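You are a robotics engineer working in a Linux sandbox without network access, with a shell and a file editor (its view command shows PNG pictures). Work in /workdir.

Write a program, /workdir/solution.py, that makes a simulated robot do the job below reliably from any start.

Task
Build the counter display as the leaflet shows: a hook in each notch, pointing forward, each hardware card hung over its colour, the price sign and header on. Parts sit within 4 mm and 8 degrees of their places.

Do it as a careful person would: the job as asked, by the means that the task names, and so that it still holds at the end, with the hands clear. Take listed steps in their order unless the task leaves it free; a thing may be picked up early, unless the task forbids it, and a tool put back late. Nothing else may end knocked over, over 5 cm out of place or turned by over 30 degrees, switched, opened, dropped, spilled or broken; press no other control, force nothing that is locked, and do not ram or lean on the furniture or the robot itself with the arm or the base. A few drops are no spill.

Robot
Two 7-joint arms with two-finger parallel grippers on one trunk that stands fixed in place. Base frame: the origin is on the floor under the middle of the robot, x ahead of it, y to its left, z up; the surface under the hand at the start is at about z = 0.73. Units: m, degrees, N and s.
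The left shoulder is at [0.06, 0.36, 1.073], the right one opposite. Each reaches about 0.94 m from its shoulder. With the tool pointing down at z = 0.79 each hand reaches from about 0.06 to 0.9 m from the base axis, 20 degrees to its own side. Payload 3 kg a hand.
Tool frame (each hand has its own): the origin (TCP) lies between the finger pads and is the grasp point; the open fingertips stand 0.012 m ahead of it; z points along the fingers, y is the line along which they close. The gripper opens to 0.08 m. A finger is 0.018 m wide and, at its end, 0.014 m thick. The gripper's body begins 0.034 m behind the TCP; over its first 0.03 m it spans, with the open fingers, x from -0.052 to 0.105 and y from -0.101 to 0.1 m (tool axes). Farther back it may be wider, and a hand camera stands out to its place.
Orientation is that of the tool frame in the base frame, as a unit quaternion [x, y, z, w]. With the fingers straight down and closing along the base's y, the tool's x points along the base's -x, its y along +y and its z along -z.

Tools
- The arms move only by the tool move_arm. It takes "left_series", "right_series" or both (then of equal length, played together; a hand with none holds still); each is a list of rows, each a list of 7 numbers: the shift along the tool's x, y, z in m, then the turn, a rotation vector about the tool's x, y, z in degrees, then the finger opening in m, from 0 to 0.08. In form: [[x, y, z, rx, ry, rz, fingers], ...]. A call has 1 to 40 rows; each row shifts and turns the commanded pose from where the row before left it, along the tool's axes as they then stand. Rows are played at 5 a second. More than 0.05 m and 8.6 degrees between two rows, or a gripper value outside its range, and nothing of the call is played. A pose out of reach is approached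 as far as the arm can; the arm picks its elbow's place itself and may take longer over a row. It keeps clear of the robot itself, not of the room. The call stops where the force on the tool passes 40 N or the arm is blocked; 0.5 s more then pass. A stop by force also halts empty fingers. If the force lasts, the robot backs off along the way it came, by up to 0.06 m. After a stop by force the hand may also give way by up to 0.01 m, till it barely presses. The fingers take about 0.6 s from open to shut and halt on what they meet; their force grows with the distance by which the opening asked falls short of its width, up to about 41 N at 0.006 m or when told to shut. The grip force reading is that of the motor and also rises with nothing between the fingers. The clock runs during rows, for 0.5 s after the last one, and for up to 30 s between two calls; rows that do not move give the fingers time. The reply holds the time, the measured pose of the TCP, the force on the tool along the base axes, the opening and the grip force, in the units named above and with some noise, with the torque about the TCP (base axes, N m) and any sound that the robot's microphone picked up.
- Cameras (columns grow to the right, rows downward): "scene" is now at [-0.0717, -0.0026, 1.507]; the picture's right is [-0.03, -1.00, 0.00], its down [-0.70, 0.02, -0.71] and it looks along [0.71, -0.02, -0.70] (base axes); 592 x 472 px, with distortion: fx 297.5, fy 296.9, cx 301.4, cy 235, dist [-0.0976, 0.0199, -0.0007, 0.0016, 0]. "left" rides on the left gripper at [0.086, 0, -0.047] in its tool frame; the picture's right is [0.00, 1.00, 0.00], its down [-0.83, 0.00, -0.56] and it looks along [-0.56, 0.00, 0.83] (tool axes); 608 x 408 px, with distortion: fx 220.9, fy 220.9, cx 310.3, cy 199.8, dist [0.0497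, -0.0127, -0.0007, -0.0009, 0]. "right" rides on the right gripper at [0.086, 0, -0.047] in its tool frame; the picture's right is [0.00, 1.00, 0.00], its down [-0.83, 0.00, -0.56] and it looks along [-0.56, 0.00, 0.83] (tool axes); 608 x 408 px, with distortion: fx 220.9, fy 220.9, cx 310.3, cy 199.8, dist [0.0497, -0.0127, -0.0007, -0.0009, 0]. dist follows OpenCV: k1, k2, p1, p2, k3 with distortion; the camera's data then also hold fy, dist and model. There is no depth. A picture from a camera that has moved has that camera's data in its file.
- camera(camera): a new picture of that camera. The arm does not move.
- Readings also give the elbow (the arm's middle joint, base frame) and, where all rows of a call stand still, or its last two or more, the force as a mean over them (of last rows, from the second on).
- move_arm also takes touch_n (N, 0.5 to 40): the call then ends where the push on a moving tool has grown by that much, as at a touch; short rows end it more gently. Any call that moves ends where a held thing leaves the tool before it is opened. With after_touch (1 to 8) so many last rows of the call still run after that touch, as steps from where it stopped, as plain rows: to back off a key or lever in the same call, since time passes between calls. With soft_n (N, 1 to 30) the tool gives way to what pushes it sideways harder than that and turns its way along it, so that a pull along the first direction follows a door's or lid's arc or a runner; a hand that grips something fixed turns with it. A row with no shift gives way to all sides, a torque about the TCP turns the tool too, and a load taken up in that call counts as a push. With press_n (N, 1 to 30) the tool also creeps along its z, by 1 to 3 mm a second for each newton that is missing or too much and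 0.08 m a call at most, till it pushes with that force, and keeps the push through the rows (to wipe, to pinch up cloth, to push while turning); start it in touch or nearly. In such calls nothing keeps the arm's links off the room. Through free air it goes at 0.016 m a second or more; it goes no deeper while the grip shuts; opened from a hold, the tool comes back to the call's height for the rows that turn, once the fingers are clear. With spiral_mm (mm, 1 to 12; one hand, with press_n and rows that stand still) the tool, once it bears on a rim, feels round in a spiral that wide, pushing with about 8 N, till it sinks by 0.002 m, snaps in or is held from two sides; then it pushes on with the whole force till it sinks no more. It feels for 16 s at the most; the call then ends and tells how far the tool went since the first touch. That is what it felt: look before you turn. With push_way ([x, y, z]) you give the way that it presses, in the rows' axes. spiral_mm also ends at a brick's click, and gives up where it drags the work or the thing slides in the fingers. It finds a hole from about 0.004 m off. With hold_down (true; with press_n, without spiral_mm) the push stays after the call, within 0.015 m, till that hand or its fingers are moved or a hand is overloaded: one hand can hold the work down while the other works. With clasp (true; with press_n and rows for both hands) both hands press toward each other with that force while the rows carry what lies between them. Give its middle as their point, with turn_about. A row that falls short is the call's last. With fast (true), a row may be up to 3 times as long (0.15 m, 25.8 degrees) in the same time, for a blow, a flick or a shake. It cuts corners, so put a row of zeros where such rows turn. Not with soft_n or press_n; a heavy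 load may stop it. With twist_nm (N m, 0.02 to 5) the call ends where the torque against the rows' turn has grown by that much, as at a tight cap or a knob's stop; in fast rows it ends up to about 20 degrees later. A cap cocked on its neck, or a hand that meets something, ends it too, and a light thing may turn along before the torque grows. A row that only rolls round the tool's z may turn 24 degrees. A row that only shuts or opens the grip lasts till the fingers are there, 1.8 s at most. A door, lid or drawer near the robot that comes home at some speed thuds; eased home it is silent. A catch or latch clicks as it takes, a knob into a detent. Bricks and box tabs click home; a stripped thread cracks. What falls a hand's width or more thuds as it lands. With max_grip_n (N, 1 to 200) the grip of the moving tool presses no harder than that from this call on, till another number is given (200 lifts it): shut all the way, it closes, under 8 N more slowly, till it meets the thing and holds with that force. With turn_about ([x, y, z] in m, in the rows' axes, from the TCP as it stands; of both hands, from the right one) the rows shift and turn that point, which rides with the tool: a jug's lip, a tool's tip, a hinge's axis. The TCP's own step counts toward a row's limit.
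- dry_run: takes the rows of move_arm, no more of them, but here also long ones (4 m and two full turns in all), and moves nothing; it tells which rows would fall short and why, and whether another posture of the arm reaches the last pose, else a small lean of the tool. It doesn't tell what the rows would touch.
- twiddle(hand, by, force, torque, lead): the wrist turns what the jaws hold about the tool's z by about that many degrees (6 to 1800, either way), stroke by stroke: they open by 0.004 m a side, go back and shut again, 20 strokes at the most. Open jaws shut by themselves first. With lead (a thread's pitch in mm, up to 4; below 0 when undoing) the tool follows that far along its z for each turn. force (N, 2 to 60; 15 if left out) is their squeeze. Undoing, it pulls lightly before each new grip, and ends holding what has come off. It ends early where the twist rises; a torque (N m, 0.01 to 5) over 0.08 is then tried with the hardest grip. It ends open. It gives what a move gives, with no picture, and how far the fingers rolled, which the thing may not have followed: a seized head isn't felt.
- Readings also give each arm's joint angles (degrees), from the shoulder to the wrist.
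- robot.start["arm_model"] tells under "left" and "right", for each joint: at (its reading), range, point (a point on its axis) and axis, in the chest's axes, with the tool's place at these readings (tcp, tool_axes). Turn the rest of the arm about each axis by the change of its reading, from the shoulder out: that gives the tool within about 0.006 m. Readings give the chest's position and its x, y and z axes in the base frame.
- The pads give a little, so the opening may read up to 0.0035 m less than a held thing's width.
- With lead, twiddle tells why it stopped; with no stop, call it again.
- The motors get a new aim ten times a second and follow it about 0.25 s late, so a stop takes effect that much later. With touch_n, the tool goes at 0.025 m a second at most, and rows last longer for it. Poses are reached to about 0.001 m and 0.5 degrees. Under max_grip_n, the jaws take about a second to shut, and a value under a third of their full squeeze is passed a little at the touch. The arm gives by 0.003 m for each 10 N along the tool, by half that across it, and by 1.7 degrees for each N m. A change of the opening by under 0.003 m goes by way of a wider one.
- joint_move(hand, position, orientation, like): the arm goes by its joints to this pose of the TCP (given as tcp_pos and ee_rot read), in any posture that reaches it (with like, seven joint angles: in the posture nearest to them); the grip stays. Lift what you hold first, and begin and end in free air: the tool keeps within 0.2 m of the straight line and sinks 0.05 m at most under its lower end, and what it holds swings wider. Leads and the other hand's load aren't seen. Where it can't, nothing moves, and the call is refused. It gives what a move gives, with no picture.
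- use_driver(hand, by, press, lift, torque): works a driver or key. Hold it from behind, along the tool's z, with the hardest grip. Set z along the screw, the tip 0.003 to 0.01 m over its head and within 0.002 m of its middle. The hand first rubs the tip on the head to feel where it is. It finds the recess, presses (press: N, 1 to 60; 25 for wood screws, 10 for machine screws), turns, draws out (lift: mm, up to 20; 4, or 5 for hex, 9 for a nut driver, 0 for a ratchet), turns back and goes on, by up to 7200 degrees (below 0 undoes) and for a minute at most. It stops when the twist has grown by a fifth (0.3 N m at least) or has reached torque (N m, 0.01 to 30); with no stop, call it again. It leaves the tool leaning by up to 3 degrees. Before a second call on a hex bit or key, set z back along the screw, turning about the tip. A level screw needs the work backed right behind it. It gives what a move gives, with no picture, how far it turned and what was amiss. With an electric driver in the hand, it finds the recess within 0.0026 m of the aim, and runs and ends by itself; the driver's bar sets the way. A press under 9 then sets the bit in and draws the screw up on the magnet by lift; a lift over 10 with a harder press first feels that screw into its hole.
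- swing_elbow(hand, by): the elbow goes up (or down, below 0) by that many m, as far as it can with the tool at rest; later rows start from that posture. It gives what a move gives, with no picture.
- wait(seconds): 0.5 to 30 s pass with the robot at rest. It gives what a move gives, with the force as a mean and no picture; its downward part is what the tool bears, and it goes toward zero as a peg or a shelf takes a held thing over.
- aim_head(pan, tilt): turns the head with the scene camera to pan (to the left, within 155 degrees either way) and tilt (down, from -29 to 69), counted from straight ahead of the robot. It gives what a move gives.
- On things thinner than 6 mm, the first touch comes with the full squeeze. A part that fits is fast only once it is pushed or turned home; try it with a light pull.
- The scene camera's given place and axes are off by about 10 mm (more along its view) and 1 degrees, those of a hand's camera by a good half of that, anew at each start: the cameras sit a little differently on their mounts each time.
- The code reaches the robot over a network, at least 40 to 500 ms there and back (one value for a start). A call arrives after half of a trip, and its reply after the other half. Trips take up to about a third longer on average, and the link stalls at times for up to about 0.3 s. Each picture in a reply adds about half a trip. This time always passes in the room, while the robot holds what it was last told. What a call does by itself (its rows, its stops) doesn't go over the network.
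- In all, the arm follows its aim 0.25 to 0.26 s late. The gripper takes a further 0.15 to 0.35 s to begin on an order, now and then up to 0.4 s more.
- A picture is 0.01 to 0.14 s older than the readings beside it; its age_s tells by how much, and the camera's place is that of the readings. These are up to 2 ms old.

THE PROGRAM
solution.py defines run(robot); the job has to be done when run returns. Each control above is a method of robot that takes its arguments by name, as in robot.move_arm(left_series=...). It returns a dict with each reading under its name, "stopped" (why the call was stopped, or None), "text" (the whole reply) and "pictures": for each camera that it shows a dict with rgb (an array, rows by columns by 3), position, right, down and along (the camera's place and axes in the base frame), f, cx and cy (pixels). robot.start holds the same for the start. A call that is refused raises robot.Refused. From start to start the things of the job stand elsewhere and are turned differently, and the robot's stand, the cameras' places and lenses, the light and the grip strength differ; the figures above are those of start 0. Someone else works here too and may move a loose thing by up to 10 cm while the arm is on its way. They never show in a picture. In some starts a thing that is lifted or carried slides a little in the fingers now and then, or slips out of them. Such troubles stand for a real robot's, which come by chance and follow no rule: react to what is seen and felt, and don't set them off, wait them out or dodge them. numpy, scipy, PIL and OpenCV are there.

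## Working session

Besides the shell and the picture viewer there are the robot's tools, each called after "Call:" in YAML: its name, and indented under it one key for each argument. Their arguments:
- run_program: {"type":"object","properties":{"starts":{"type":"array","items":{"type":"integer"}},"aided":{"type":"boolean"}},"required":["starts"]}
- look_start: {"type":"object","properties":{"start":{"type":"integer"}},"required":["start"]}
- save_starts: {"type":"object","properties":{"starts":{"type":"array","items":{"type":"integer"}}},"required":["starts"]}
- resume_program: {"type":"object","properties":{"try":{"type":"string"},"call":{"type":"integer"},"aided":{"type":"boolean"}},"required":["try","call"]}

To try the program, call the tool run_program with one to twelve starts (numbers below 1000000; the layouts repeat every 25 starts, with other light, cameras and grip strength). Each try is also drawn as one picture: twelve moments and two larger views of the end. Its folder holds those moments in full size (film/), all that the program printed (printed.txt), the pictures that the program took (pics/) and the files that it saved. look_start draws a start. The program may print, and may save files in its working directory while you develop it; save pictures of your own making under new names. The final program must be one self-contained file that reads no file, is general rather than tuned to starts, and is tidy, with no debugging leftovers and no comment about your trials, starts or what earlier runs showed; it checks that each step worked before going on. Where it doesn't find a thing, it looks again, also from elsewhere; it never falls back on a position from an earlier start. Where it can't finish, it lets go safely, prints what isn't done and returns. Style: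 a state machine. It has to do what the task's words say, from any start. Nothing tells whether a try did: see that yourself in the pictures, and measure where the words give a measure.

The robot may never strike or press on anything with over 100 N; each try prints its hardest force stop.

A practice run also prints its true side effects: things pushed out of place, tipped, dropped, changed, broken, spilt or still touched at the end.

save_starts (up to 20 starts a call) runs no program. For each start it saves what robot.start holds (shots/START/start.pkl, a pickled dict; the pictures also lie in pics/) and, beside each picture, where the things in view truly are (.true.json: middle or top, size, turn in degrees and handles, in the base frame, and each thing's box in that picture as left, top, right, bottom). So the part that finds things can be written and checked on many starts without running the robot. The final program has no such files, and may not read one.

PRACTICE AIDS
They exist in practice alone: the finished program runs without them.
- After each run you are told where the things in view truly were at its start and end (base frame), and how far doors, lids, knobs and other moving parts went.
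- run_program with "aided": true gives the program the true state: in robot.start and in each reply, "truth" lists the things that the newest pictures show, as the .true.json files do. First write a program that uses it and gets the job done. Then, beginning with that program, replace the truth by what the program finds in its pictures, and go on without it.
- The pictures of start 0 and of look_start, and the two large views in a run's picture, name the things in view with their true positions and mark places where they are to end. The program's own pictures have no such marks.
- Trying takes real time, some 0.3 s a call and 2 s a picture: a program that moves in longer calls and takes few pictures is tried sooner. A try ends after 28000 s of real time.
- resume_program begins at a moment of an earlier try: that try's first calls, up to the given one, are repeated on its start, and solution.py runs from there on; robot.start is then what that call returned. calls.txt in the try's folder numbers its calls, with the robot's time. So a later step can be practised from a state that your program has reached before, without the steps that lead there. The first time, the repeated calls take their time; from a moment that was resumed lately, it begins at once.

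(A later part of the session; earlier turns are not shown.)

```bash
cd /workdir && cat src/f_z_find.py
```

```text
# ---------------------------------------------------------------- finding the plinth and the parts

SLIDES = np.array([shift(x, 0, z) @ turn(Y, degrees) for x, z in itertools.product(np.arange(-0.02, 0.021, 0.0025), repeat=2)
                   for degrees in (0, -4, 4, -9, 9, -16, 16, -25, 25, -40, 40)])


def find_patches(view, level):
    """The board's pose and the pixels of the plinth's colour patches, if three or more of them are in view."""
    blobs = []
    for colour, y in PATCHES.items():
        mask = (view.costs[colour] == view.least_costs) & (view.least_costs < -16)
        _, _, stats, centres = cv2.connectedComponentsWithStats(np.uint8(mask).reshape(view.rgb.shape[:2]))
        for area, centre in zip(stats[1:, 4], centres[1:]):
            if area >= 6:
                spot, right, down = view.on_level(centre + np.eye(3, 2, -1), level)
                if 3e-4 < area * np.linalg.norm(np.cross(right - spot, down - spot)) < 1.8e-3:
                    blobs.append((colour, np.array([PATCH_X, y, PLINTH_TOP + 1]) / 1000, spot, centre))
    best = None
    for (first, home, spot, _), (second, other_home, other_spot, _) in itertools.combinations(blobs, 2):
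        if first is second:
            continue
        row = (other_spot - spot) / (other_home - home)[1]
        if abs(np.linalg.norm(row) - 1) > 0.2 or angle(row, Y) > 45:
            continue
        found = {}
        for colour, own_home, own_spot, centre in blobs:
            miss = np.linalg.norm(spot + row * (own_home - home)[1] - own_spot)
            if miss < found.get(colour, (0.008,))[0]:
                found[colour] = (miss, own_home, centre)
        merit = len(found) - 30 * sum(miss for miss, _, _ in found.values())
        if len(found) >= 3 and (best is None or merit > best[0]):
            board = frame((spot + other_spot) / 2, Z, np.cross(row, Z)) @ pose(-(home + other_home) / 2)
            best = (merit, board, [(own_home, centre) for _, own_home, centre in found.values()])
    return best and best[1:]


def align_patches(board, sightings):
    """Fit the board's pose and the lenses to the middles of the patches; sightings: (view, point, pixel)."""
    lenses = list(dict.fromkeys(view.lens for view, _, _ in sightings))
    corrections = [lens.correction for lens in lenses]
    spreads = np.concatenate([spread_of(50, (0.001, 0.001, 5))] + [spread_of(12, 1)] * len(lenses))

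    def misses(state):
        changes = twist((state * spreads).reshape(-1, 6))
        for lens, correction, change in zip(lenses, corrections, changes[1:]):
            lens.correction = correction @ change
        return np.concatenate([view.project(apply(board @ changes[0], point))[0] - pixel
                               for view, point, pixel in sightings] + [0.3 * state])

    state = least_squares(misses, np.zeros(len(spreads)), loss="soft_l1", f_scale=0.5).x
    misses(state)
    return board @ twist((state * spreads)[:6])


class Sight:
    """What a view shows where a part is not: the cost of each pixel's colour, and the distance behind it."""

    def __init__(self, view, others):
        self.view = view
        depth, paints = view.render(others + view.blockers)
        height, width = view.rgb.shape[:2]
        kernel, pixels = np.ones((3, 3)), np.arange(height * width)
        self.depth, *paints = [a.repeat(2, 0).repeat(2, 1)[:height, :width].ravel()
                               for a in (depth + 0.006, paints, cv2.erode(paints, kernel), cv2.dilate(paints, kernel))]
        self.costs = np.min([np.where(paint == Paint.ANY, view.least_costs + 12, view.costs[paint, pixels])
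                             for paint in paints], axis=0).astype(np.int16)

    def gains(self, local, paints):
        """How much better these paints explain the pixels at points in the camera's frame, and which are in sight."""
        u, v, inside = self.view.lens.project(*local)
        pixels = np.where(inside, np.int32(v + 0.5) * self.view.lens.width + np.int32(u + 0.5), 0)
        return (self.costs[pixels] - self.view.costs[paints, pixels]) / np.float32(16), \
            inside & ((local ** 2).sum(0) < self.depth[pixels] ** 2)

    def exposed(self, shape, T):
        """Indices of the skin points that the shape turns to the camera and does not hide itself."""
        eye = apply(inv(T), self.view.eye)
        facing = np.flatnonzero(((eye - shape.skin) * shape.normals).sum(1) > 0)
        facing = facing[self.view.project(apply(T, shape.skin[facing]))[1]]
        return facing[~shape.opaque.grown(-1e-4).hide(shape.skin[facing], eye)] if len(shape.opaque) > 1 else facing

    def score(self, shape, poses, exposed, most):
        """For each pose, the gain summed over the pixels that the shape covers, and their number."""
        which = exposed[:most]
        points, normals = np.float32(shape.skin[which]), np.float32(shape.normals[which])
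        relative = np.float32(inv(self.view.camera) @ poses)
        local = (relative[:, :3, :3] @ points.T + relative[:, :3, 3:]).transpose(1, 0, 2)
        gains, seen = self.gains(local, shape.paints[which])
        facing = np.maximum(inv(relative)[:, :3, 3] @ normals.T - (normals * points).sum(1), 0)
        areas = seen * facing / np.maximum(local[2], 0.04) ** 3
        size = shape.area * self.view.lens.focus.prod() * len(exposed) / max(len(which), 1)
        return (areas * gains).sum(1) * size, areas.sum(1) * size


class Finder:
    """Searches some views for one part: by its colours first, then by its edges."""

    def __init__(self, world, part, views):
        self.world, self.part, self.shape = world, part, part.shape
        self.others, self.obstacles = world.drawn(part), world.obstacles(part, world.leaflet)
        self.sights = [Sight(view, self.others) for view in views]
        self.random = np.random.default_rng(len(views))
        self.paint = np.bincount(self.shape.paints)[1:].argmax() + 1
        self.core = self.shape.skin[self.shape.paints == self.paint]

    def best_sights(self, T, count=5):
        """The sights that show most of the part at this pose, each with the skin points that it may show."""
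        sights = [(sight, sight.exposed(self.shape, T)) for sight in self.sights]
        areas = np.array([sight.score(self.shape, T[None], exposed, 100)[1][0] for sight, exposed in sights])
        return [sights[k] for k in np.argsort(-areas)[:count] if areas[k] > 0]

    def loosely(self, T, mm, along_itself=0.0):
        """A guess whose ends may be off by about so many mm, and that may slide by a share of its size."""
        size = 1000 * (self.shape.high - self.shape.low)
        radii = np.sqrt((size ** 2).sum() - size ** 2) / 2
        return Guess(self.shape, T, spread_of(mm + along_itself * size, np.minimum(np.degrees(1.5 * mm / radii), 15)),
                     T @ pose(self.core.mean(0)))

    def rate(self, poses, sights, most):
        """The gain at each pose, less a toll for sinking into the ground."""
        gain, area = np.sum([sight.score(self.shape, poses, exposed, most) for sight, exposed in sights], axis=0)
        return gain - 500 * area.mean() * np.maximum(self.world.sunk(self.shape, poses) - 0.001, 0)

    def climb(self, guess, sights, rounds):
        """Raise the gain by sampling round the guess, ever more closely."""
        middle, scatter = np.zeros(6), np.eye(6)
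        for stage in range(rounds):
            trials = middle + self.random.standard_normal((120, 6)) @ np.linalg.cholesky(scatter).T
            trials[0] = middle
            poses = guess.changed(trials * guess.spread)
            best = trials[np.argsort(-self.rate(poses, sights, 60 + 40 * stage))[:14]]
            steps, middle = best - middle, best.mean(0)
            scatter = 0.15 * scatter + 0.5 * np.cov(best.T) + 0.3 * steps.T @ steps / len(best) + 1e-4 * np.eye(6)
        return guess.changed(middle * guess.spread)

    def gain(self, T, sights):
        return np.sum([sight.score(self.shape, T[None], sight.exposed(self.shape, T), 2000) for sight, _ in sights],
                      axis=0)[:, 0]

    def seeds(self, count):
        """Rough poses from all over the table, the likeliest first."""
        step = 0.005
        low, high = np.array([-0.23, -0.62, -0.008]), np.array([0.28, 0.62, 0.03 + np.ptp(self.shape.corners, axis=0).max()])
        high[2] = min(high[2], 0.22)
        size = np.int32((high - low) / step)
        cells = apply(np.float32(self.world.board @ pose(low)), step * np.indices(size, np.float32).reshape(3, -1).T)
        total, weight = np.zeros(len(cells), np.float32), np.full(len(cells), 8, np.float32)
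        for sight in self.sights:
            local = np.ascontiguousarray(apply(np.float32(inv(sight.view.camera)), cells).T)
            gains, seen = sight.gains(local, self.paint)
            nearness = seen / np.maximum(local[2], 0.2) ** 2
            total += gains * nearness
            weight += nearness
        field = total / weight
        warm = np.flatnonzero(field > 0)
        field[warm[self.world.leaflet.solid.distance(cells[warm]) < 0.02]] = 0
        hot = np.flatnonzero(field > max(0.8, 0.3 * field.max()))
        hot = hot[self.obstacles.distance(cells[hot]) > -0.001]
        if not len(hot):
            return []
        trials, rests = 40000, np.array(self.part.kind.rests)
        leans = self.random.standard_normal((trials, 3)) * (1, 1, 0) * self.random.choice((0, 0, 0.15, 0.6), (trials, 1))
        R = Rotation.from_rotvec(leans) * Rotation.from_rotvec(self.random.uniform(0, 2 * np.pi, (trials, 1)) * Z)
        poses = np.tile(np.eye(4), (trials, 1, 1))
        poses[:, :3, :3] = R.as_matrix() @ rests[self.random.integers(len(rests), size=trials), :3, :3]
        poses[:, :3, 3] = (cells[self.random.choice(hot, trials)]
                           - np.einsum("nij,nj->ni", poses[:, :3, :3], self.random.choice(self.core, trials)))
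        poses[:, 2, 3] += np.maximum(self.world.sunk(self.shape, poses), 0)
        on_board = np.float32(inv(self.world.board) @ poses)
        points = on_board[:, :3, :3] @ np.float32(self.core[:40].T) + on_board[:, :3, 3:]
        index = np.int32((points - np.float32(low[:, None])) / step + 0.5).transpose(1, 0, 2)
        inside = ((index >= 0) & (index < size[:, None, None])).all(0)
        merit = np.where(inside, field[np.ravel_multi_index(index, size, mode="clip")], -2).mean(1)
        merit -= 0.5 * np.linalg.norm(leans, axis=1) + 40 * np.maximum(points[:, 2].min(1) - 0.02, 0)
        middles = poses[:, :3, :3] @ self.core.mean(0) + poses[:, :3, 3]
        seeds = []
        while len(seeds) < count and merit.max() > 0:
            best = merit.argmax()
            seeds.append(poses[best])
            merit[np.linalg.norm(middles - middles[best], axis=1) < 0.025] = -np.inf
        return seeds

    def variants(self, T):
        """Other poses in which the part might look much the same."""
        centre, size = self.core.mean(0), np.ptp(self.core, axis=0)
        found = [T]
        for R in Rotation.create_group("O").as_matrix():
            other = T @ pose(centre, R) @ pose(-centre)
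            if (np.abs(np.abs(R) @ size - size).max() < 0.01
                    and all(gap(other @ twin, known)[1] > 1 for known in found for twin in self.part.kind.twins)):
                found.append(other)
        return found[1:]

    def polish(self, guess, sights):
        adjust([guess], [sight.view for sight, _ in sights], self.others)
        guess.gain, guess.area = self.gain(guess.pose, sights)
        guess.merit = guess.gain + 12 * (guess.edge_support - 0.15 * guess.edge_length)
        guess.merit += guess.area * (0.3 * guess.pose[2, 2] - 300 * max(self.world.sunk(self.shape, guess.pose[None])[0] - 0.003, 0))
        return guess

    def supported(self, T, play):
        """Whether the part would touch something at this pose without being inside it; a rod may pass through it."""
        gaps = [self.shape.solid.gaps(T[None], boxes, 0.05)[0]
                for boxes in (self.obstacles, self.obstacles.only(self.obstacles.paints != Paint.STEEL))]
        return gaps[0] < play and gaps[1] > -play

    def trust(self, guess):
        """Above 0 for a fit that may be believed, above 1 for one beyond doubt."""
        if not guess or not guess.area:
            return -1.0
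        share = (guess.edge_support - 10) / max(guess.edge_length, 1)
        return min(guess.gain / guess.area - 0.5, (share - (0.27 if self.part.colour else 0.36)) / 0.16)

    def spun(self, T, sights, count):
        """The best of all the ways in which a hook may lie with its saddle at the same spot."""
        turns = np.array([turn(Z, degrees) for degrees in range(0, 360, 4)])
        pitches = np.array([turn(axis, degrees) for axis, degrees in ((Y, 0), (Y, 12), (Y, -12), (Y, 26), (X, 25), (X, -25))])
        R = (turns[:, None, None] @ pitches[:, None] @ HOOK.rests).reshape(-1, 4, 4)[:, :3, :3]
        centre = self.core.mean(0)
        poses = np.tile(np.eye(4), (len(R), 1, 1))
        poses[:, :3, :3], poses[:, :3, 3] = R, apply(T, centre) - R @ centre
        poses[:, 2, 3] += np.clip(self.world.sunk(self.shape, poses), -0.004, 0.004)
        gain = self.rate(poses, [(sight, np.arange(len(self.shape.skin))) for sight, _ in sights], 250)
        found = []
        for T in poses[np.argsort(-gain)[:200]]:
            if len(found) < count and all(gap(T, other)[1] > 20 for other in found):
                found.append(T)
        return found

    def straightened(self, T):
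        """The pose turned about its middle till the part lies level."""
        up = max((rest[2, :3] for twin in self.part.kind.twins for rest in self.part.kind.rests @ twin), key=T[2, :3].dot)
        middle = apply(T, self.core.mean(0))
        return pose(middle, Rotation.align_vectors([Z], [T[:3, :3] @ up])[0].as_matrix()) @ pose(-middle) @ T

    def lowered(self, T):
        """The pose moved up or down a little, to where the part would come to rest."""
        poses = np.array([moved(T, Z * rise) for rise in np.arange(-0.016, 0.008, 0.001)])
        gaps = self.shape.solid.gaps(poses, self.obstacles, 0.001)
        return poses[(gaps > min(gaps.max(), 0) - 5e-4).argmax()]

    def improve(self, best, starts, sights):
        return max([best] + [self.polish(self.loosely(T, 4), sights) for T in starts], key=lambda guess: guess.merit)

    def fit(self, T, sights):
        """The best fit near a pose, with the part turned in any way."""
        best, fits = self.polish(self.loosely(T, 4), sights), []
        for T in [T] + (self.spun(T, sights, 8) if self.part.kind is HOOK else self.variants(T)):
            own = [(sight, sight.exposed(self.shape, T)) for sight, _ in sights]
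            T = self.climb(self.loosely(T, 2, 0.01), own, 5)
            fits.append((self.rate(T[None], own, 2000)[0], T))
        fits.sort(key=lambda fit: -fit[0])
        best = self.improve(best, [T for _, T in fits[:4]], sights)
        best = self.improve(best, [self.lowered(self.straightened(T)) for T in (best.pose, *[T for _, T in fits[:2]])], sights)
        for hop in range(20):
            trust = self.trust(best) if self.supported(best.pose, 0.006) else -1
            if hop >= 3 and trust > 1.3 or hop >= 6 and trust < -0.5:
                break
            start = self.loosely(best.pose, 2 + hop % 3 * 1.5, 0.01)
            T = start.changed(start.spread * self.random.standard_normal(6))
            best = self.improve(best, [self.lowered(T) if hop % 2 else T], sights)
        rivals = sorted((T for T in self.variants(best.pose) if self.supported(T, 0.008)), key=lambda T: -self.gain(T, sights)[0])
        return self.levelled(self.improve(best, rivals[:3], sights), sights)

    def levelled(self, guess, sights):
        """The fit with the part set straight on the ground, unless the edges speak against that."""
        T = self.straightened(guess.pose)
        depth = self.world.sunk(self.shape, T[None])[0]
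        if gap(T, guess.pose)[1] > 12 or abs(depth) > 0.005:
            return guess
        level = Guess(self.shape, moved(T, Z * depth), spread_of((3, 3, 0.4), (0.1, 0.1, 5)))
        return level if self.polish(level, sights).edge_support > 0.95 * guess.edge_support else guess

    def search(self, seeds):
        """The most trustworthy fit that can be reached from any of the seeds, if there is one."""
        rough = []
        for T in seeds:
            sights = self.best_sights(T)
            if sights:
                T = self.spun(T, sights, 1)[0] if self.part.kind is HOOK else T
                T = self.climb(self.loosely(T, 4, 0.06), [(sight, sight.exposed(self.shape, T)) for sight, _ in sights], 8)
                guess = self.polish(self.loosely(T, 4), sights)
                if guess.gain > 0 and self.supported(guess.pose, 0.012):
                    rough.append((guess.merit / guess.area, guess.pose, sights))
        fits = []
        for _, T, sights in sorted(rough, key=lambda found: -found[0])[:4]:
            guess = self.fit(T, sights)
            if self.trust(guess) > 0 and self.supported(guess.pose, 0.006):
                fits.append(guess)
                if self.trust(guess) > 1:
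                    break
        return max(fits, key=self.trust, default=None)

    def shows(self, T):
        """Whether the views show enough of a part at this pose to tell if it is there."""
        for sight, exposed in self.best_sights(T, 1):
            facing = ((apply(inv(T), sight.view.eye) - self.shape.skin) * self.shape.normals).sum(1) > 0
            local = apply(inv(sight.view.camera) @ T, self.shape.skin[exposed]).T
            return (sight.gains(local, self.shape.paints[exposed])[1].sum() > 0.45 * facing.sum()
                    and sight.score(self.shape, T[None], exposed, 300)[1][0] > 250)
        return False

    def follow(self, *poses):
        """The best fit near the poses at which the part is expected."""
        sights = self.best_sights(poses[0])
        if not sights:
            return None
        best = max((self.polish(self.loosely(T, 1.5), sights) for T in poses), key=lambda guess: guess.merit)
        if self.trust(best) < 1:
            starts = [self.climb(self.loosely(poses[0], mm, 0.01), sights, 6) for mm in (2, 4)]
            other = self.improve(best, starts + [self.lowered(T) for T in starts], sights)
            best = other if self.trust(other) > self.trust(best) + 0.3 else best
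        return self.levelled(best, sights)

    def in_hand(self, tool, width):
        """The best fit between the pads of a tool; the part is taken to have slid in them only if that fits far better."""
        def pinched(T, mm):
            return Guess(self.shape, T, spread_of((mm, 0.4, mm), (0.6, 1.5 * mm, 0.6)), tool)

        sights = [(sight, np.arange(len(self.shape.skin))) for sight in self.sights]
        best = unmoved = self.polish(pinched(self.part.pose, 1), sights)
        poses = tool @ SLIDES @ inv(tool) @ self.part.pose
        poses = poses[np.argsort(-self.rate(poses, sights, 300))[:200]]
        starts = []
        for T in [self.part.pose, *poses[self.part.kind.pinch(inv(poses) @ tool, width)[1]]]:
            if len(starts) < 5 and all(np.abs(apply(T, self.shape.corners) - apply(other, self.shape.corners)).max() > 0.004
                                       for other in starts):
                starts.append(T)
        for T in starts:
            T = self.climb(pinched(T, 2), [(sight, sight.exposed(self.shape, T)) for sight in self.sights], 5)
            guess = self.polish(pinched(self.polish(pinched(T, 2), sights).pose, 2), sights)
            best = max(best, guess, key=lambda guess: guess.merit)
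        return best if self.trust(best) > max(self.trust(unmoved), -0.3) + 0.3 else unmoved

    def leaflet(self):
        """The leaflet leans back on the table behind the board."""
        feet = np.array([self.world.board @ shift(x, y, -0.004) @ turn(Z, degrees) for degrees in range(-12, 13, 4)
                         for x in np.arange(0.19, 0.3, 0.01) for y in np.arange(-0.2, 0.21, 0.015)])
        lean = turn(Y, LEAFLET_LEAN)
        sights = self.best_sights(feet[len(feet) // 2] @ lean, 10)
        gains = sum(sight.score(LEAFLET, feet @ lean, exposed, 300)[0] for sight, exposed in sights).reshape(7, -1)
        guesses = [Guess(LEAFLET, foot @ lean, spread_of((10, 10, 1), (0.1, 0.5, 3)), foot)
                   for foot in feet.reshape(7, -1, 4, 4)[range(7), gains.argmax(1)]]
        for guess in guesses:
            adjust([guess], [sight.view for sight, _ in sights], self.others, (12, 10, 8, 6, 4, 3, 2, 1.5))
        return max(guesses, key=lambda guess: guess.edge_support)
```

```bash
cd /workdir && cat src/g_arm.py
```

```text
# ---------------------------------------------------------------- moving the arms

class Rig:
    """The robot with its latest readings."""

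    def __init__(self, robot, world):
        self.robot, self.world, self.readings = robot, world, robot.start
        self.arms = [Arm(self, "left"), Arm(self, "right")]
        self.arms[0].other, self.arms[1].other = self.arms[::-1]

    def ask(self, control, **arguments):
        """Run one control and tell why it stopped early, if it did."""
        try:
            self.readings = getattr(self.robot, control)(**arguments)
        except self.robot.Refused as refusal:
            raise Trouble(f"{control} was refused: {refusal}") from None
        return self.readings["stopped"]


class Arm:
    """One arm. `aim` is the commanded pose; `load` is the part that it holds, and `grip` tells how."""

    def __init__(self, rig, side):
        self.rig, self.world, self.side, self.other = rig, rig.world, side, None
        start = rig.readings
        self.chain = Chain(start["arm_model"][side], pose(start["chest position"], np.array(start["chest axes"]).T))
        self.outward = -self.chain.inward * Y
        self.aim, self.opening = self.pose, float(np.clip(self.width, 0, 0.08))
        self.load = self.grip = None
        parked = frame(self.chain.shoulder + (0.36, 0, -0.02) + 0.12 * self.outward, -Z, -X)
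        self.parked = self.chain.solve(parked, self.chain.seeds(parked[None])[0, :1], 100)[0][0]

    def reading(self, name):
        return self.rig.readings[f"{self.side}_{name}"]

    @property
    def pose(self):
        return pose(self.reading("tcp_pos"), Rotation.from_quat(self.reading("ee_rot")).as_matrix())

    @property
    def posture(self):
        return np.radians(self.reading("joint angles"))

    @property
    def width(self):
        return self.reading("grip_width")

    @property
    def force(self):
        return np.array(self.reading("ft_force"))

    def hand(self):
        """The hand and what it holds, in the tool frame."""
        if self.load is None:
            return hand_boxes(self.width)
        return hand_boxes(self.width) + self.load.shape.solid.carried(inv(self.grip.poses[0]))

    def links(self, posture=None):
        centres = self.chain.balls((self.posture if posture is None else posture)[None])[0]
        return Boxes([pose(c) for c in centres], np.outer(self.chain.ball_radii, np.ones(3)) * 0.9, Paint.ROBOT)

    def body(self):
        return self.links() + hand_boxes(self.width).carried(self.pose)

    def link_room(self, Q, obstacles):
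        centres = self.chain.balls(Q)
        return (obstacles.distance(centres.reshape(-1, 3)).reshape(len(Q), -1) - self.chain.ball_radii).min(1)

    def room(self, Q, obstacles):
        """Least gap between the arm, with its load, and the obstacles in each posture."""
        return np.minimum(self.link_room(Q, obstacles), self.hand().gaps(self.chain.tool(Q), obstacles, 0.04))

    def reach(self, paths, obstacles, start=None):
        """For each path of tool poses, the best postures to follow it with and their cost (infinite if none)."""
        if start is None:
            seeds = self.chain.seeds(paths[:, 0])
            seeds = np.concatenate([seeds, np.tile(self.posture, (len(paths), 1, 1))], 1)
        else:
            seeds = np.tile(start, (len(paths), 1, 1))
        count = seeds.shape[1]
        Q = np.repeat(seeds.reshape(-1, 1, 7), paths.shape[1], 1)
        cost = np.zeros(len(Q))
        live = np.arange(len(Q))
        for k in range(paths.shape[1]):
            if not len(live):
                break
            before = Q[live, max(k - 1, 0)]
            Q[live, k], good = self.chain.solve(paths[live // count, k], before)
            if k or start is not None:
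                good &= np.abs(Q[live, k] - before).max(1) < np.radians(50)
            room = self.link_room(Q[live, k], obstacles)
            cost[live] = np.maximum(cost[live], self.chain.strain(Q[live, k]) + np.maximum(0.03 - room, 0) * 30)
            live = live[good & (room > 0.006)]
        cost = np.where(np.isin(np.arange(len(Q)), live), cost, np.inf) + 0.1 * np.abs(Q[:, 0] - self.posture).max(1)
        best = cost.reshape(-1, count).argmin(1) + count * np.arange(len(paths))
        return Q[best], cost[best]

    def route(self, goal):
        """Postures that lead to the goal with room to spare, if there are any."""
        if np.abs(goal - self.posture).max() < np.radians(0.3):
            return []
        obstacles = self.world.obstacles(self.load) + self.other.body()
        ends = np.array([self.posture, goal])
        end_poses, end_room = self.chain.tool(ends), self.room(ends, obstacles)
        targets, seeds = [], []
        for T, q in zip(end_poses, ends):
            home = unit((self.chain.shoulder - T[:3, 3]) * (1, 1, 0))
            for offset in (0.06 * Z, 0.12 * Z + 0.05 * home, 0.2 * Z + 0.12 * home, 0.03 * Z + 0.12 * home,
                           -0.08 * T[:3, 2], 0.3 * Z + 0.2 * home):
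                targets.append(moved(T, offset))
                seeds.append(q)
        vias, good = self.chain.solve(np.array(targets), seeds)
        middle = ends.mean(0) * (1, 0, 1, 0, 1, 1, 1) + np.radians([[0, a, 0, b, 0, 0, 0] for a, b in ((0, 100), (15, 85))])
        nodes = np.vstack([ends, vias[good], middle, self.parked])
        lever = np.array([0.8, 0.8, 0.5, 0.6, 0.3, 0.3, 0.2])

        @functools.cache
        def free(a, b):
            Q = np.linspace(nodes[a], nodes[b], 3 + int(np.abs(nodes[a] - nodes[b]) @ lever / 0.015))
            away = np.linalg.norm(self.chain.tool(Q)[:, None, :3, 3] - end_poses[:, :3, 3], axis=2)
            need = np.minimum((np.minimum(0.7 * end_room, end_room - 0.001) + 0.2 * away).min(1), 0.03)
            return bool((self.room(Q, obstacles) > need).all())

        lengths = np.abs(nodes[:, None] - nodes) @ lever + 0.3
        routes = [(0, *via, 1) for count in range(4) for via in itertools.permutations(range(2, len(nodes)), count)]
        for route in sorted(routes, key=lambda r: sum(lengths[a, b] for a, b in zip(r, r[1:]))):
            if all(free(a, b) for a, b in zip(route, route[1:])):
                return nodes[list(route[1:])]
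        return None

    def follow(self, way):
        for posture in way:
            self.swing(posture)

    def travel(self, goal):
        """Go to a posture by the joints, round all that is known to stand in the way."""
        way = self.route(goal)
        if way is None:
            raise Trouble(f"the {self.side} arm finds no free way")
        self.follow(way)

    def swing(self, posture):
        """Move straight by the joints; where the robot will not, go by halves and in the end by rows."""
        start = self.posture
        poses = self.chain.tool(np.linspace(start, posture, 9))
        points, target = poses[:, :3, 3], poses[-1]
        bulge = np.linalg.norm(points - np.linspace(points[0], points[-1], 9), axis=1).max()
        try:
            if bulge > 0.15 or points[:, 2].min() < points[[0, -1], 2].min() - 0.035:
                raise Trouble("the way bends too much for one move")
            stopped = self.rig.ask("joint_move", hand=self.side, position=target[:3, 3].tolist(),
                                   orientation=Rotation.from_matrix(target[:3, :3]).as_quat().tolist(),
                                   like=np.degrees(posture).tolist())
        except Trouble:
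            if np.abs(posture - start).max() > np.radians(30):
                self.swing((start + posture) / 2)
                return self.swing(posture)
            stopped = self.glide(*poses[2::2])
        else:
            self.arrive(target, stopped)
        if stopped or gap(self.pose, target)[0] > 0.01:
            raise Trouble(f"the {self.side} arm was stopped on its way: {stopped}")

    def parked_now(self):
        return np.abs(self.parked - self.posture).max() < np.radians(8)

    def park(self):
        if not self.parked_now():
            self.travel(self.parked)

    def arrive(self, target, stopped):
        """Keep track of the commanded pose and of the load after a move."""
        distance, degrees = gap(self.pose, target)
        self.aim = self.pose if stopped or distance > 0.004 or degrees > 2 else target
        if self.load is not None:
            self.load.pose = self.pose @ inv(self.grip.poses[0])
            if self.width < 0.4 * self.grip.widths[0]:
                lost, self.load = self.load, None
                self.world.lose(lost)
                raise Trouble(f"the {lost.name} has slipped out of the {self.side} hand")

    def glide(self, *targets, step=0.02, opening=None, **options):
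        """Move the tool in straight lines through the targets; tells why it stopped early, if it did."""
        self.opening = self.opening if opening is None else float(min(opening, 0.08))
        poses = [self.aim]
        for target in targets:
            distance, degrees = gap(poses[-1], target)
            count = int(max(1, np.ceil(distance / step), np.ceil(degrees / 6)))
            poses += [between(poses[-1], target, (k + 1) / count) for k in range(count)]
        for first in range(0, len(poses) - 1, 40):
            stretch = poses[first:first + 41]
            steps = [untwist(inv(a) @ b) for a, b in zip(stretch, stretch[1:])]
            rows = [[*v[:3].tolist(), *np.degrees(v[3:]).tolist(), self.opening] for v in steps]
            stopped = self.rig.ask("move_arm", **{f"{self.side}_series": rows}, **options)
            self.arrive(stretch[-1], stopped)
            if stopped:
                return stopped
        return None

    def settle(self, target, within=0.0003):
        """Take out what is left of the tool's lag behind a pose in free air."""
        for _ in range(3):
            distance, degrees = gap(self.pose, target)
            if distance < within and degrees < 0.25:
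                break
            self.glide(self.aim @ inv(self.pose) @ target)

    def feel(self, *targets, step=0.004, force=5):
        """Move so that the tool truly passes through the targets, and end at a touch; tells whether it touched."""
        lag = self.aim @ inv(self.pose)
        return bool(self.glide(*[lag @ target for target in targets], step=step, touch_n=force))

    def fingers(self, opening):
        if abs(min(opening, 0.08) - self.opening) > 5e-4:
            self.glide(self.aim, opening=opening)

    def withdraw(self, distance):
        return distance > 0 and self.feel(self.pose @ shift(z=-distance), step=0.005, force=8)

    def hold(self, part, grip, tool):
        """Note that the fingers hold a part, with the tool at this pose in its frame."""
        self.load, part.pose = part, self.pose @ inv(tool)
        firm = part.kind.pinch(tool[None], grip.widths[0])[2] & grip.sound
        self.grip = grip.but(poses=tool[None], takes=tool[None], spans=grip.widths, firm=firm)

    def release(self):
        self.load = None
        self.fingers(self.grip.widths[0] + 2 * FINGER_SPARE)
```

```bash
cd /workdir && cat src/h_plan.py
```

```text
# ---------------------------------------------------------------- choosing grips and stations

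SPOTS = np.array([shift(x, y) @ turn(Z, degrees) for x in np.arange(-0.15, 0.05, 0.015)
                  for y in np.arange(-0.4, 0.41, 0.025) for degrees in range(0, 360, 30)])


class Site:
    """Where a part is taken from or brought to; `way` lists the offsets by which it leaves that pose."""

    def __init__(self, T, way=(0.05 * Z,), place=None):
        self.pose, self.way, self.place = T, np.array(way, float), place

    def paths(self, grips):
        """Tool poses for each grip: drawn back, at the part, then along its way out."""
        at = self.pose @ grips
        return np.stack([at @ shift(z=-STANDOFF), at] + [moved(at, offset) for offset in self.way], 1)


def sites_at(world, place):
    """The sites of a place, one for each way round that its part fits."""
    seat = world.seat(place) @ shift(z=place.drop)
    return [Site(seat @ twin, (place.way - place.drop * Z) @ seat[:3, :3].T, place) for twin in place.kind.twins]


def site_of(world, part):
    """A part's present site: it leaves upward, unless it is a card that hangs on a hook."""
    for place in world.places:
        if part.kind is place.kind is CARD and place.supports[0].part:
            seat = world.seat(place)
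            if part.miss(seat)[0] < 0.035:
                way = apply(seat, place.way) - part.pose[:3, 3]
                return Site(part.pose, [offset for offset in way if offset @ seat[:3, 0] < 0.002] or way[-1:])
    return Site(part.pose)


class Leg:
    """One transfer by one arm: its grip, its destination and its postures there."""

    def __init__(self, part, arm, grip, destination, postures, score):
        self.part, self.arm, self.grip = part, arm, grip
        self.destination, self.postures, self.score = destination, postures, score


def families(grips):
    """A number for each way of facing the part and place along it."""
    keys = np.c_[np.round(grips.takes[:, :3, :3].reshape(-1, 9) * 20), np.round(grips.points / 0.03)]
    return np.unique(keys + 0.0, axis=0, return_inverse=True)[1].ravel()


def distinct(grips, scores, most):
    """Indices of the best grips, with only one of each family."""
    order = np.argsort(-scores)[:np.isfinite(scores).sum()]
    return order[np.sort(np.unique(families(grips.only(order)), return_index=True)[1])][:most] if len(order) else order


class Planner:
    """Finds a grip that suits both ends of a transfer, if need be with the part set down between."""

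    def __init__(self, rig, part, things=None):
        self.rig, self.world, self.part, self.kind = rig, rig.world, part, part.kind
        self.ground, self.things = self.world.ground(), self.world.things(part) if things is None else things
        self.obstacles = self.ground + self.things

    def rate(self, arm, grips, site):
        """How well each grip suits a site, before the arm's postures are known."""
        scores = arm.chain.ease(site.paths(grips.poses)).min(1)
        if site.place:
            scores[~grips.firm] = -np.inf
        live = np.flatnonzero(np.isfinite(scores))
        clear = grips.only(live).gaps(site.pose, self.ground, 0.002) > 0.0007
        scores[live[~clear]] = -np.inf
        live = live[clear]
        room = grips.only(live).gaps(site.pose, self.things, 0.005)
        for offset, share in itertools.product(site.way, (0.3, 0.65, 1)):
            room = np.minimum(room, grips.only(live).gaps(moved(site.pose, share * offset), self.things, 0.005, 0))
        scores[live] += np.where(room > 0.0007, (room - 0.005) * 100, -np.inf)
        return scores

    def feasible(self, arm, grips, scores, site):
        """Indices of the rated grips that the arm has postures for, and their scores less the cost of these."""
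        chosen = distinct(grips, scores, 60)
        if not len(chosen):
            return chosen, np.zeros(0)
        family = families(grips)
        costs = np.full(family.max() + 1, np.inf)
        costs[family[chosen]] = arm.reach(site.paths(grips.poses[chosen]), self.obstacles)[1]
        scores = scores - costs[family]
        return np.flatnonzero(np.isfinite(scores)), scores[np.isfinite(scores)]

    def askew(self):
        """Grips in which the open fingers stand askew to the part, which turns into line as they shut."""
        T, solid, grips = self.part.pose, self.kind.shape.solid, self.kind.grips
        grips = grips.only(np.abs((T @ grips.poses)[:, 2, 1]) < 0.7)
        grips = grips.only((T @ grips.poses)[:, 2, 2] < 0.1)
        closing = grips.poses[:, :3, 1]
        found = grips.only([])
        for axes, degrees in itertools.product((np.tile(T[2, :3], (len(grips), 1)), unit(np.cross(T[2, :3], closing))),
                                               (-33, -22, -11, 11, 22, 33)):
            turns = twist(np.c_[grips.points, np.radians(degrees) * axes]) @ twist(np.c_[-grips.points, 0 * axes])
            skew = grips.but(takes=turns @ grips.poses, merits=grips.merits - 1 - abs(degrees) / 20, firm=grips.firm & False)
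            skew = skew.only(np.isfinite([arm.chain.ease(T @ skew.takes) for arm in self.rig.arms]).any(0))
            skew = skew.only(skew.taking().gaps(T, self.ground, 0.002, 0) > 0)
            for width in np.unique(skew.widths):
                these = skew.only(skew.widths == width)
                for pad in (0, 4):
                    these = these.only(finger_boxes(width - 0.001).only([pad]).gaps(these.takes, solid, 0.001) < -0.001)
                turned = T @ these.takes @ inv(these.poses)
                these = these.only((solid.gaps(turned, self.things, 0.001) > -0.002)
                                   & (self.world.sunk(self.kind.shape, turned) < 0.007))
                for span in np.arange(width + 0.002, 0.073, 0.004):
                    these = these.but(spans=np.full(len(these), span))
                    clear = hand_boxes(span + 0.003, STANDOFF, 0.004).gaps(these.takes, solid, 0.001) > 0
                    found, these = found + these.only(clear), these.only(~clear)
        return found

    def pinned(self, things):
        """Whether one of the things lies on the part."""
        way = site_of(self.world, self.part).way[0]
        gaps = self.part.shape.solid.gaps(np.array([moved(self.part.pose, share * way) for share in np.linspace(0, 1, 25)]),
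                                          things, 0.001)
        return gaps.min() < min(gaps[0], 0) - 0.0025

    def sources(self, askew=False):
        """For each arm that holds the part or can take it: its grips and their scores."""
        for arm in self.rig.arms:
            if arm.load is self.part:
                return [(arm, arm.grip, np.zeros(1))]
        site, found = site_of(self.world, self.part), []
        if self.pinned(self.things):
            return []
        grips = self.askew() if askew else self.kind.grips
        merits = grips.merits - 1.5 * sum(np.abs(grips.takes[:, :3, :3] - miss[:3, :3]).max((1, 2)) < 0.3
                                          for miss in self.part.misses)
        for arm in self.rig.arms:
            good, scores = self.feasible(arm, grips.taking(), self.rate(arm, grips.taking(), site) + merits, site)
            if len(good):
                found.append((arm, grips.only(good), scores))
        return found

    def any_sources(self):
        return self.sources() or self.sources(askew=True)

    def endings(self, sites):
        """For each arm and each site, the grips with which it can bring the part there, and their scores."""
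        grips, found = self.kind.grips, []
        for arm, site in itertools.product(self.rig.arms, sites):
            good, scores = self.feasible(arm, grips, self.rate(arm, grips, site) + grips.merits, site)
            if len(good):
                found.append((arm, grips.only(good), scores))
        return found

    def direct(self, sources, sites):
        """The best leg from the sources straight to one of the sites."""
        legs = []
        for (arm, grips, scores), site in itertools.product(sources, sites):
            scores = scores + self.rate(arm, grips, site)
            chosen = distinct(grips, scores, 12)
            if len(chosen):
                bring, costs = arm.reach(site.paths(grips.poses[chosen]), self.obstacles)
                legs += [Leg(self.part, arm, grips.only([k]), site, postures, scores[k] - cost)
                         for k, postures, cost in zip(chosen, bring, costs) if np.isfinite(cost)]
        return max(legs, key=lambda leg: leg.score, default=None)

    def spots(self, shunned, rest):
        """Free places on the board to set the part down in one way, and their merits."""
        shape, board = self.kind.shape, self.world.board
        poses = SPOTS @ rest
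        corners = poses[:, :2, :3] @ shape.corners.T + poses[:, :2, 3:]
        poses = board @ poses[(np.abs(corners).max(2) < BOARD.high[:2] - 0.006).all(1)]
        room = Boxes([pose(shape.middle)], [(shape.high - shape.low) / 2]).gaps(poses, self.things + shunned, 0.05)
        middles = poses[:, :3, :3] @ shape.middle + poses[:, :3, 3]
        merits = room * 15 - np.abs(middles[:, 1] - board[1, 3]) - np.linalg.norm(middles - self.part.middle, axis=1)
        return poses[room > 0.008], merits[room > 0.008]

    def promise(self, options, poses):
        """A quick guess at how well the best of the grips suits each pose; all these rest in the same way."""
        best = np.full(len(poses), -np.inf)
        for arm, grips, scores in options if len(poses) else ():
            chosen = distinct(grips, np.where(grips.gaps(poses[0], self.ground, 0.002) > 0.0007, scores, -np.inf), 30)
            if len(chosen):
                best = np.maximum(best, (arm.chain.ease(poses[:, None] @ grips.poses[chosen]) + scores[chosen]).max(1))
        return best

    def by_stop(self, sources, endings, stations=(), later=None, shunned=Boxes()):
        """A leg to a station, or to a spot on the board, from which one of the endings can take the part on.

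        `later` is a planner for things as they will stand by then."""
        later = later or self
        spots = [later.spots(self.things + shunned, rest) for rest in self.kind.stable]
        promise = np.concatenate([self.promise(sources, poses) + self.promise(endings, poses) for poses, _ in spots])
        poses, merits = map(np.concatenate, zip(*spots))
        order = np.argsort(-(merits + promise))[:np.isfinite(promise).sum()]
        order = order[np.unique(np.geomspace(1, len(order), 200).astype(int)) - 1] if len(order) else order
        found = []
        for site, merit in [(site, 1) for site in stations] + [(Site(poses[k], [0.04 * Z]), merits[k]) for k in order]:
            suits = all(any(np.isfinite(planner.rate(arm, grips, site)).any() for arm, grips, _ in options)
                        for planner, options in ((later, endings), (self, sources)))
            first = suits and self.direct(sources, [site])
            second = first and later.direct(endings, [site])
            if second:
                first.score += second.score + merit
                found.append(first)
            if len(found) >= 8:
                break
        return max(found, key=lambda leg: leg.score, default=None)

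    def aside(self, sources, sites, later=None, shunned=Boxes()):
        """A leg to a spot from which the part can be brought to one of the sites, or at least be taken again."""
        later = later or self
        anyhow = [(arm, self.kind.grips.only(self.kind.grips.firm), self.kind.grips.merits[self.kind.grips.firm])
                  for arm in self.rig.arms]
        endings = later.endings(sites)
        return (endings and self.by_stop(sources, endings, (), later, shunned)) or self.by_stop(sources, anyhow, (), later, shunned)

    def anywhere(self, arm):
        """A leg that lays the held part on a free spot, tilted no more than it is now."""
        poses, merits = self.spots(Boxes(), self.kind.resting(self.part.pose[2, :3]))
        merits = merits + arm.chain.ease(poses @ arm.grip.poses[0]) - [gap(T, self.part.pose)[1] / 100 for T in poses]
        for T, rise in itertools.product(poses[np.argsort(-merits)[:20]], (0, 0.01, 0.025)):
            leg = self.direct(self.sources(), [Site(moved(T, rise * Z), [0.04 * Z])])
            if leg:
                return leg
        return None


class Strategy:
    """Decides which part to move next and where to: first those that the display would shut in, then the next in order.

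    It answers with errands: a function that plans a leg from where the part is, and the leg that it gives now."""

    def __init__(self, rig):
        self.rig, self.world = rig, rig.world
        self.verdicts, self.slack = {}, 0.0

    def planner(self, part):
        """A planner for things as they stand; the hand may push loose parts aside by the slack."""
        loose = self.world.loose(part)
        small = [other for other in loose if other.kind in (HOOK, CARD)]
        return Planner(self.rig, part, sum((other.solid.grown(-self.slack) for other in small), self.world.things(part, *small)))

    def alone(self, part, filled=()):
        """A planner for the part with all loose parts gone and these places filled."""
        built = [place.kind.shape.solid.carried(self.world.board @ place.home).grown(0.003) for place in filled if not place.part]
        return Planner(self.rig, part, sum(built, self.world.things(part, *self.world.loose())))

    def at_its_turn(self, part):
        places = self.world.places
        return self.alone(part, places[:max(k for k, place in enumerate(places) if place.takes(part))])

    def places_for(self, part):
        return [place for place in self.world.places if place.takes(part) and not place.part]

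    def endangered(self, part):
        """Whether the part will be out of reach when its turn has come."""
        T, verdict = self.verdicts.get(part, (None, None))
        if T is None or part.miss(T)[0] > 0.003 or part.miss(T)[1] > 3:
            verdict = not self.at_its_turn(part).sources()
            self.verdicts[part] = part.pose, verdict
        return verdict

    def in_the_way(self, place, part):
        """The loose parts that lie where this one has to pass into the place."""
        poses = sites_at(self.world, place)[0].paths(np.eye(4)[None])[0, 1:]
        return [other for other in self.world.loose(part) if part.shape.solid.gaps(poses, other.solid, 0.002).min() < 0]

    def send(self, part, place):
        """The next leg on a part's way to a place, if need be by way of a like place or of the board."""
        planner, sites = self.planner(part), sites_at(self.world, place)
        sources = planner.any_sources()
        leg = sources and planner.direct(sources, sites)
        endings = sources and not leg and planner.endings(sites)
        if endings:
            stations = [site for other in self.places_for(part) if other is not place and part.kind is POST
                        and not self.in_the_way(other, part) for site in sites_at(self.world, other)]
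            leg = planner.by_stop(sources, endings, stations) or planner.aside(sources, [])
        return leg

    def clear(self, part, shunned=Boxes()):
        """The next leg on a part's way to a spot where it can be had at its turn."""
        planner = self.planner(part)
        sources = planner.any_sources()
        sites = [site for place in self.places_for(part)[:1] for site in sites_at(self.world, place)]
        return sources and planner.aside(sources, sites, self.at_its_turn(part), shunned)

    def hindrances(self, part, T, options):
        """For a few of the grips on the part at T: the loose parts in the hand's way, and the room that it needs."""
        found = []
        for _, grips, scores in options:
            for k in distinct(grips, scores, 30):
                hand = hand_boxes(grips.spans[k] + 2 * FINGER_SPARE, STANDOFF, 0.005).carried(T @ grips.takes[k])
                hand += hand.carried(shift(z=0.04))
                others = [other for other in self.world.loose(part) if hand.gaps(np.eye(4)[None], other.solid, 0.002)[0] < 0.001]
                found.append((len(others) - 0.1 * scores[k], others, hand))
        return [(others, hand) for _, others, hand in sorted(found, key=lambda option: option[0])]

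    def unblock(self, part, hindrances, place, depth=2):
        """An errand that takes one of the hindrances out of the way; `place` is the one that is due."""
        tried = set()
        for others, hand in hindrances:
            for other in others:
                if other not in tried:
                    tried.add(other)
                    plans = [functools.partial(self.clear, other, hand.grown(0.01))]
                    if place.takes(other) and self.alone(part, [place]).any_sources():
                        plans.insert(0, functools.partial(self.send, other, place))
                    errand = first_of(plans) or depth and self.uncover(other, place, depth - 1)
                    if errand:
                        return errand
        return None

    def uncover(self, part, place, depth=2):
        """An errand that helps the hand to get at the part."""
        planner = self.planner(part)
        lying_on = [other for other in self.world.loose(part) if planner.pinned(other.solid)]
        if lying_on:
            return self.unblock(part, [(lying_on, part.solid.grown(0.05))], place, depth)
        if not planner.any_sources():
            return self.unblock(part, self.hindrances(part, part.pose, self.alone(part).any_sources()), place, depth)
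        return None

    def rescue(self, place):
        """An errand that gets a part away from where it would be out of reach later."""
        errands = (first_of([functools.partial(self.clear, part)]) or self.uncover(part, place)
                   for part in self.world.loose() if not place.takes(part) and self.endangered(part))
        return next(filter(None, errands), None)

    def fill(self, place):
        """An errand that brings a part nearer to the place."""
        later = self.world.places[self.world.places.index(place):]
        parts = self.world.loose() + [other.part for other in later if other.part and other.kind is POST]
        parts = [part for part in parts if place.takes(part)]
        for part in parts:
            intruders = [other for other in self.in_the_way(place, part) if other not in parts]
            if intruders:
                return self.unblock(part, [(intruders, Boxes())], place)
        parts = [part for part in parts if not self.in_the_way(place, part)]
        errands = [first_of([functools.partial(self.send, part, place)]) for part in parts]
        if any(errands):
            return max(filter(None, errands), key=lambda errand: errand[1].score + 10 * (errand[1].destination.place is place))
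        site = sites_at(self.world, place)[0]
        errands = (self.uncover(part, place)
                   or self.unblock(part, self.hindrances(part, site.pose, self.alone(part).endings([site])), place)
                   for part in parts)
        return next(filter(None, errands), None)

    def errand(self, place):
        """What to do next while this place is due."""
        for step in (self.rescue, self.fill):
            for self.slack in (0.0, 0.003, 0.007):
                errand = step(place)
                if errand:
                    return errand
        return None


def first_of(plans):
    """The first plan that yields a leg, and that leg."""
    for plan in plans:
        leg = plan()
        if leg:
            return plan, leg
    return None
```

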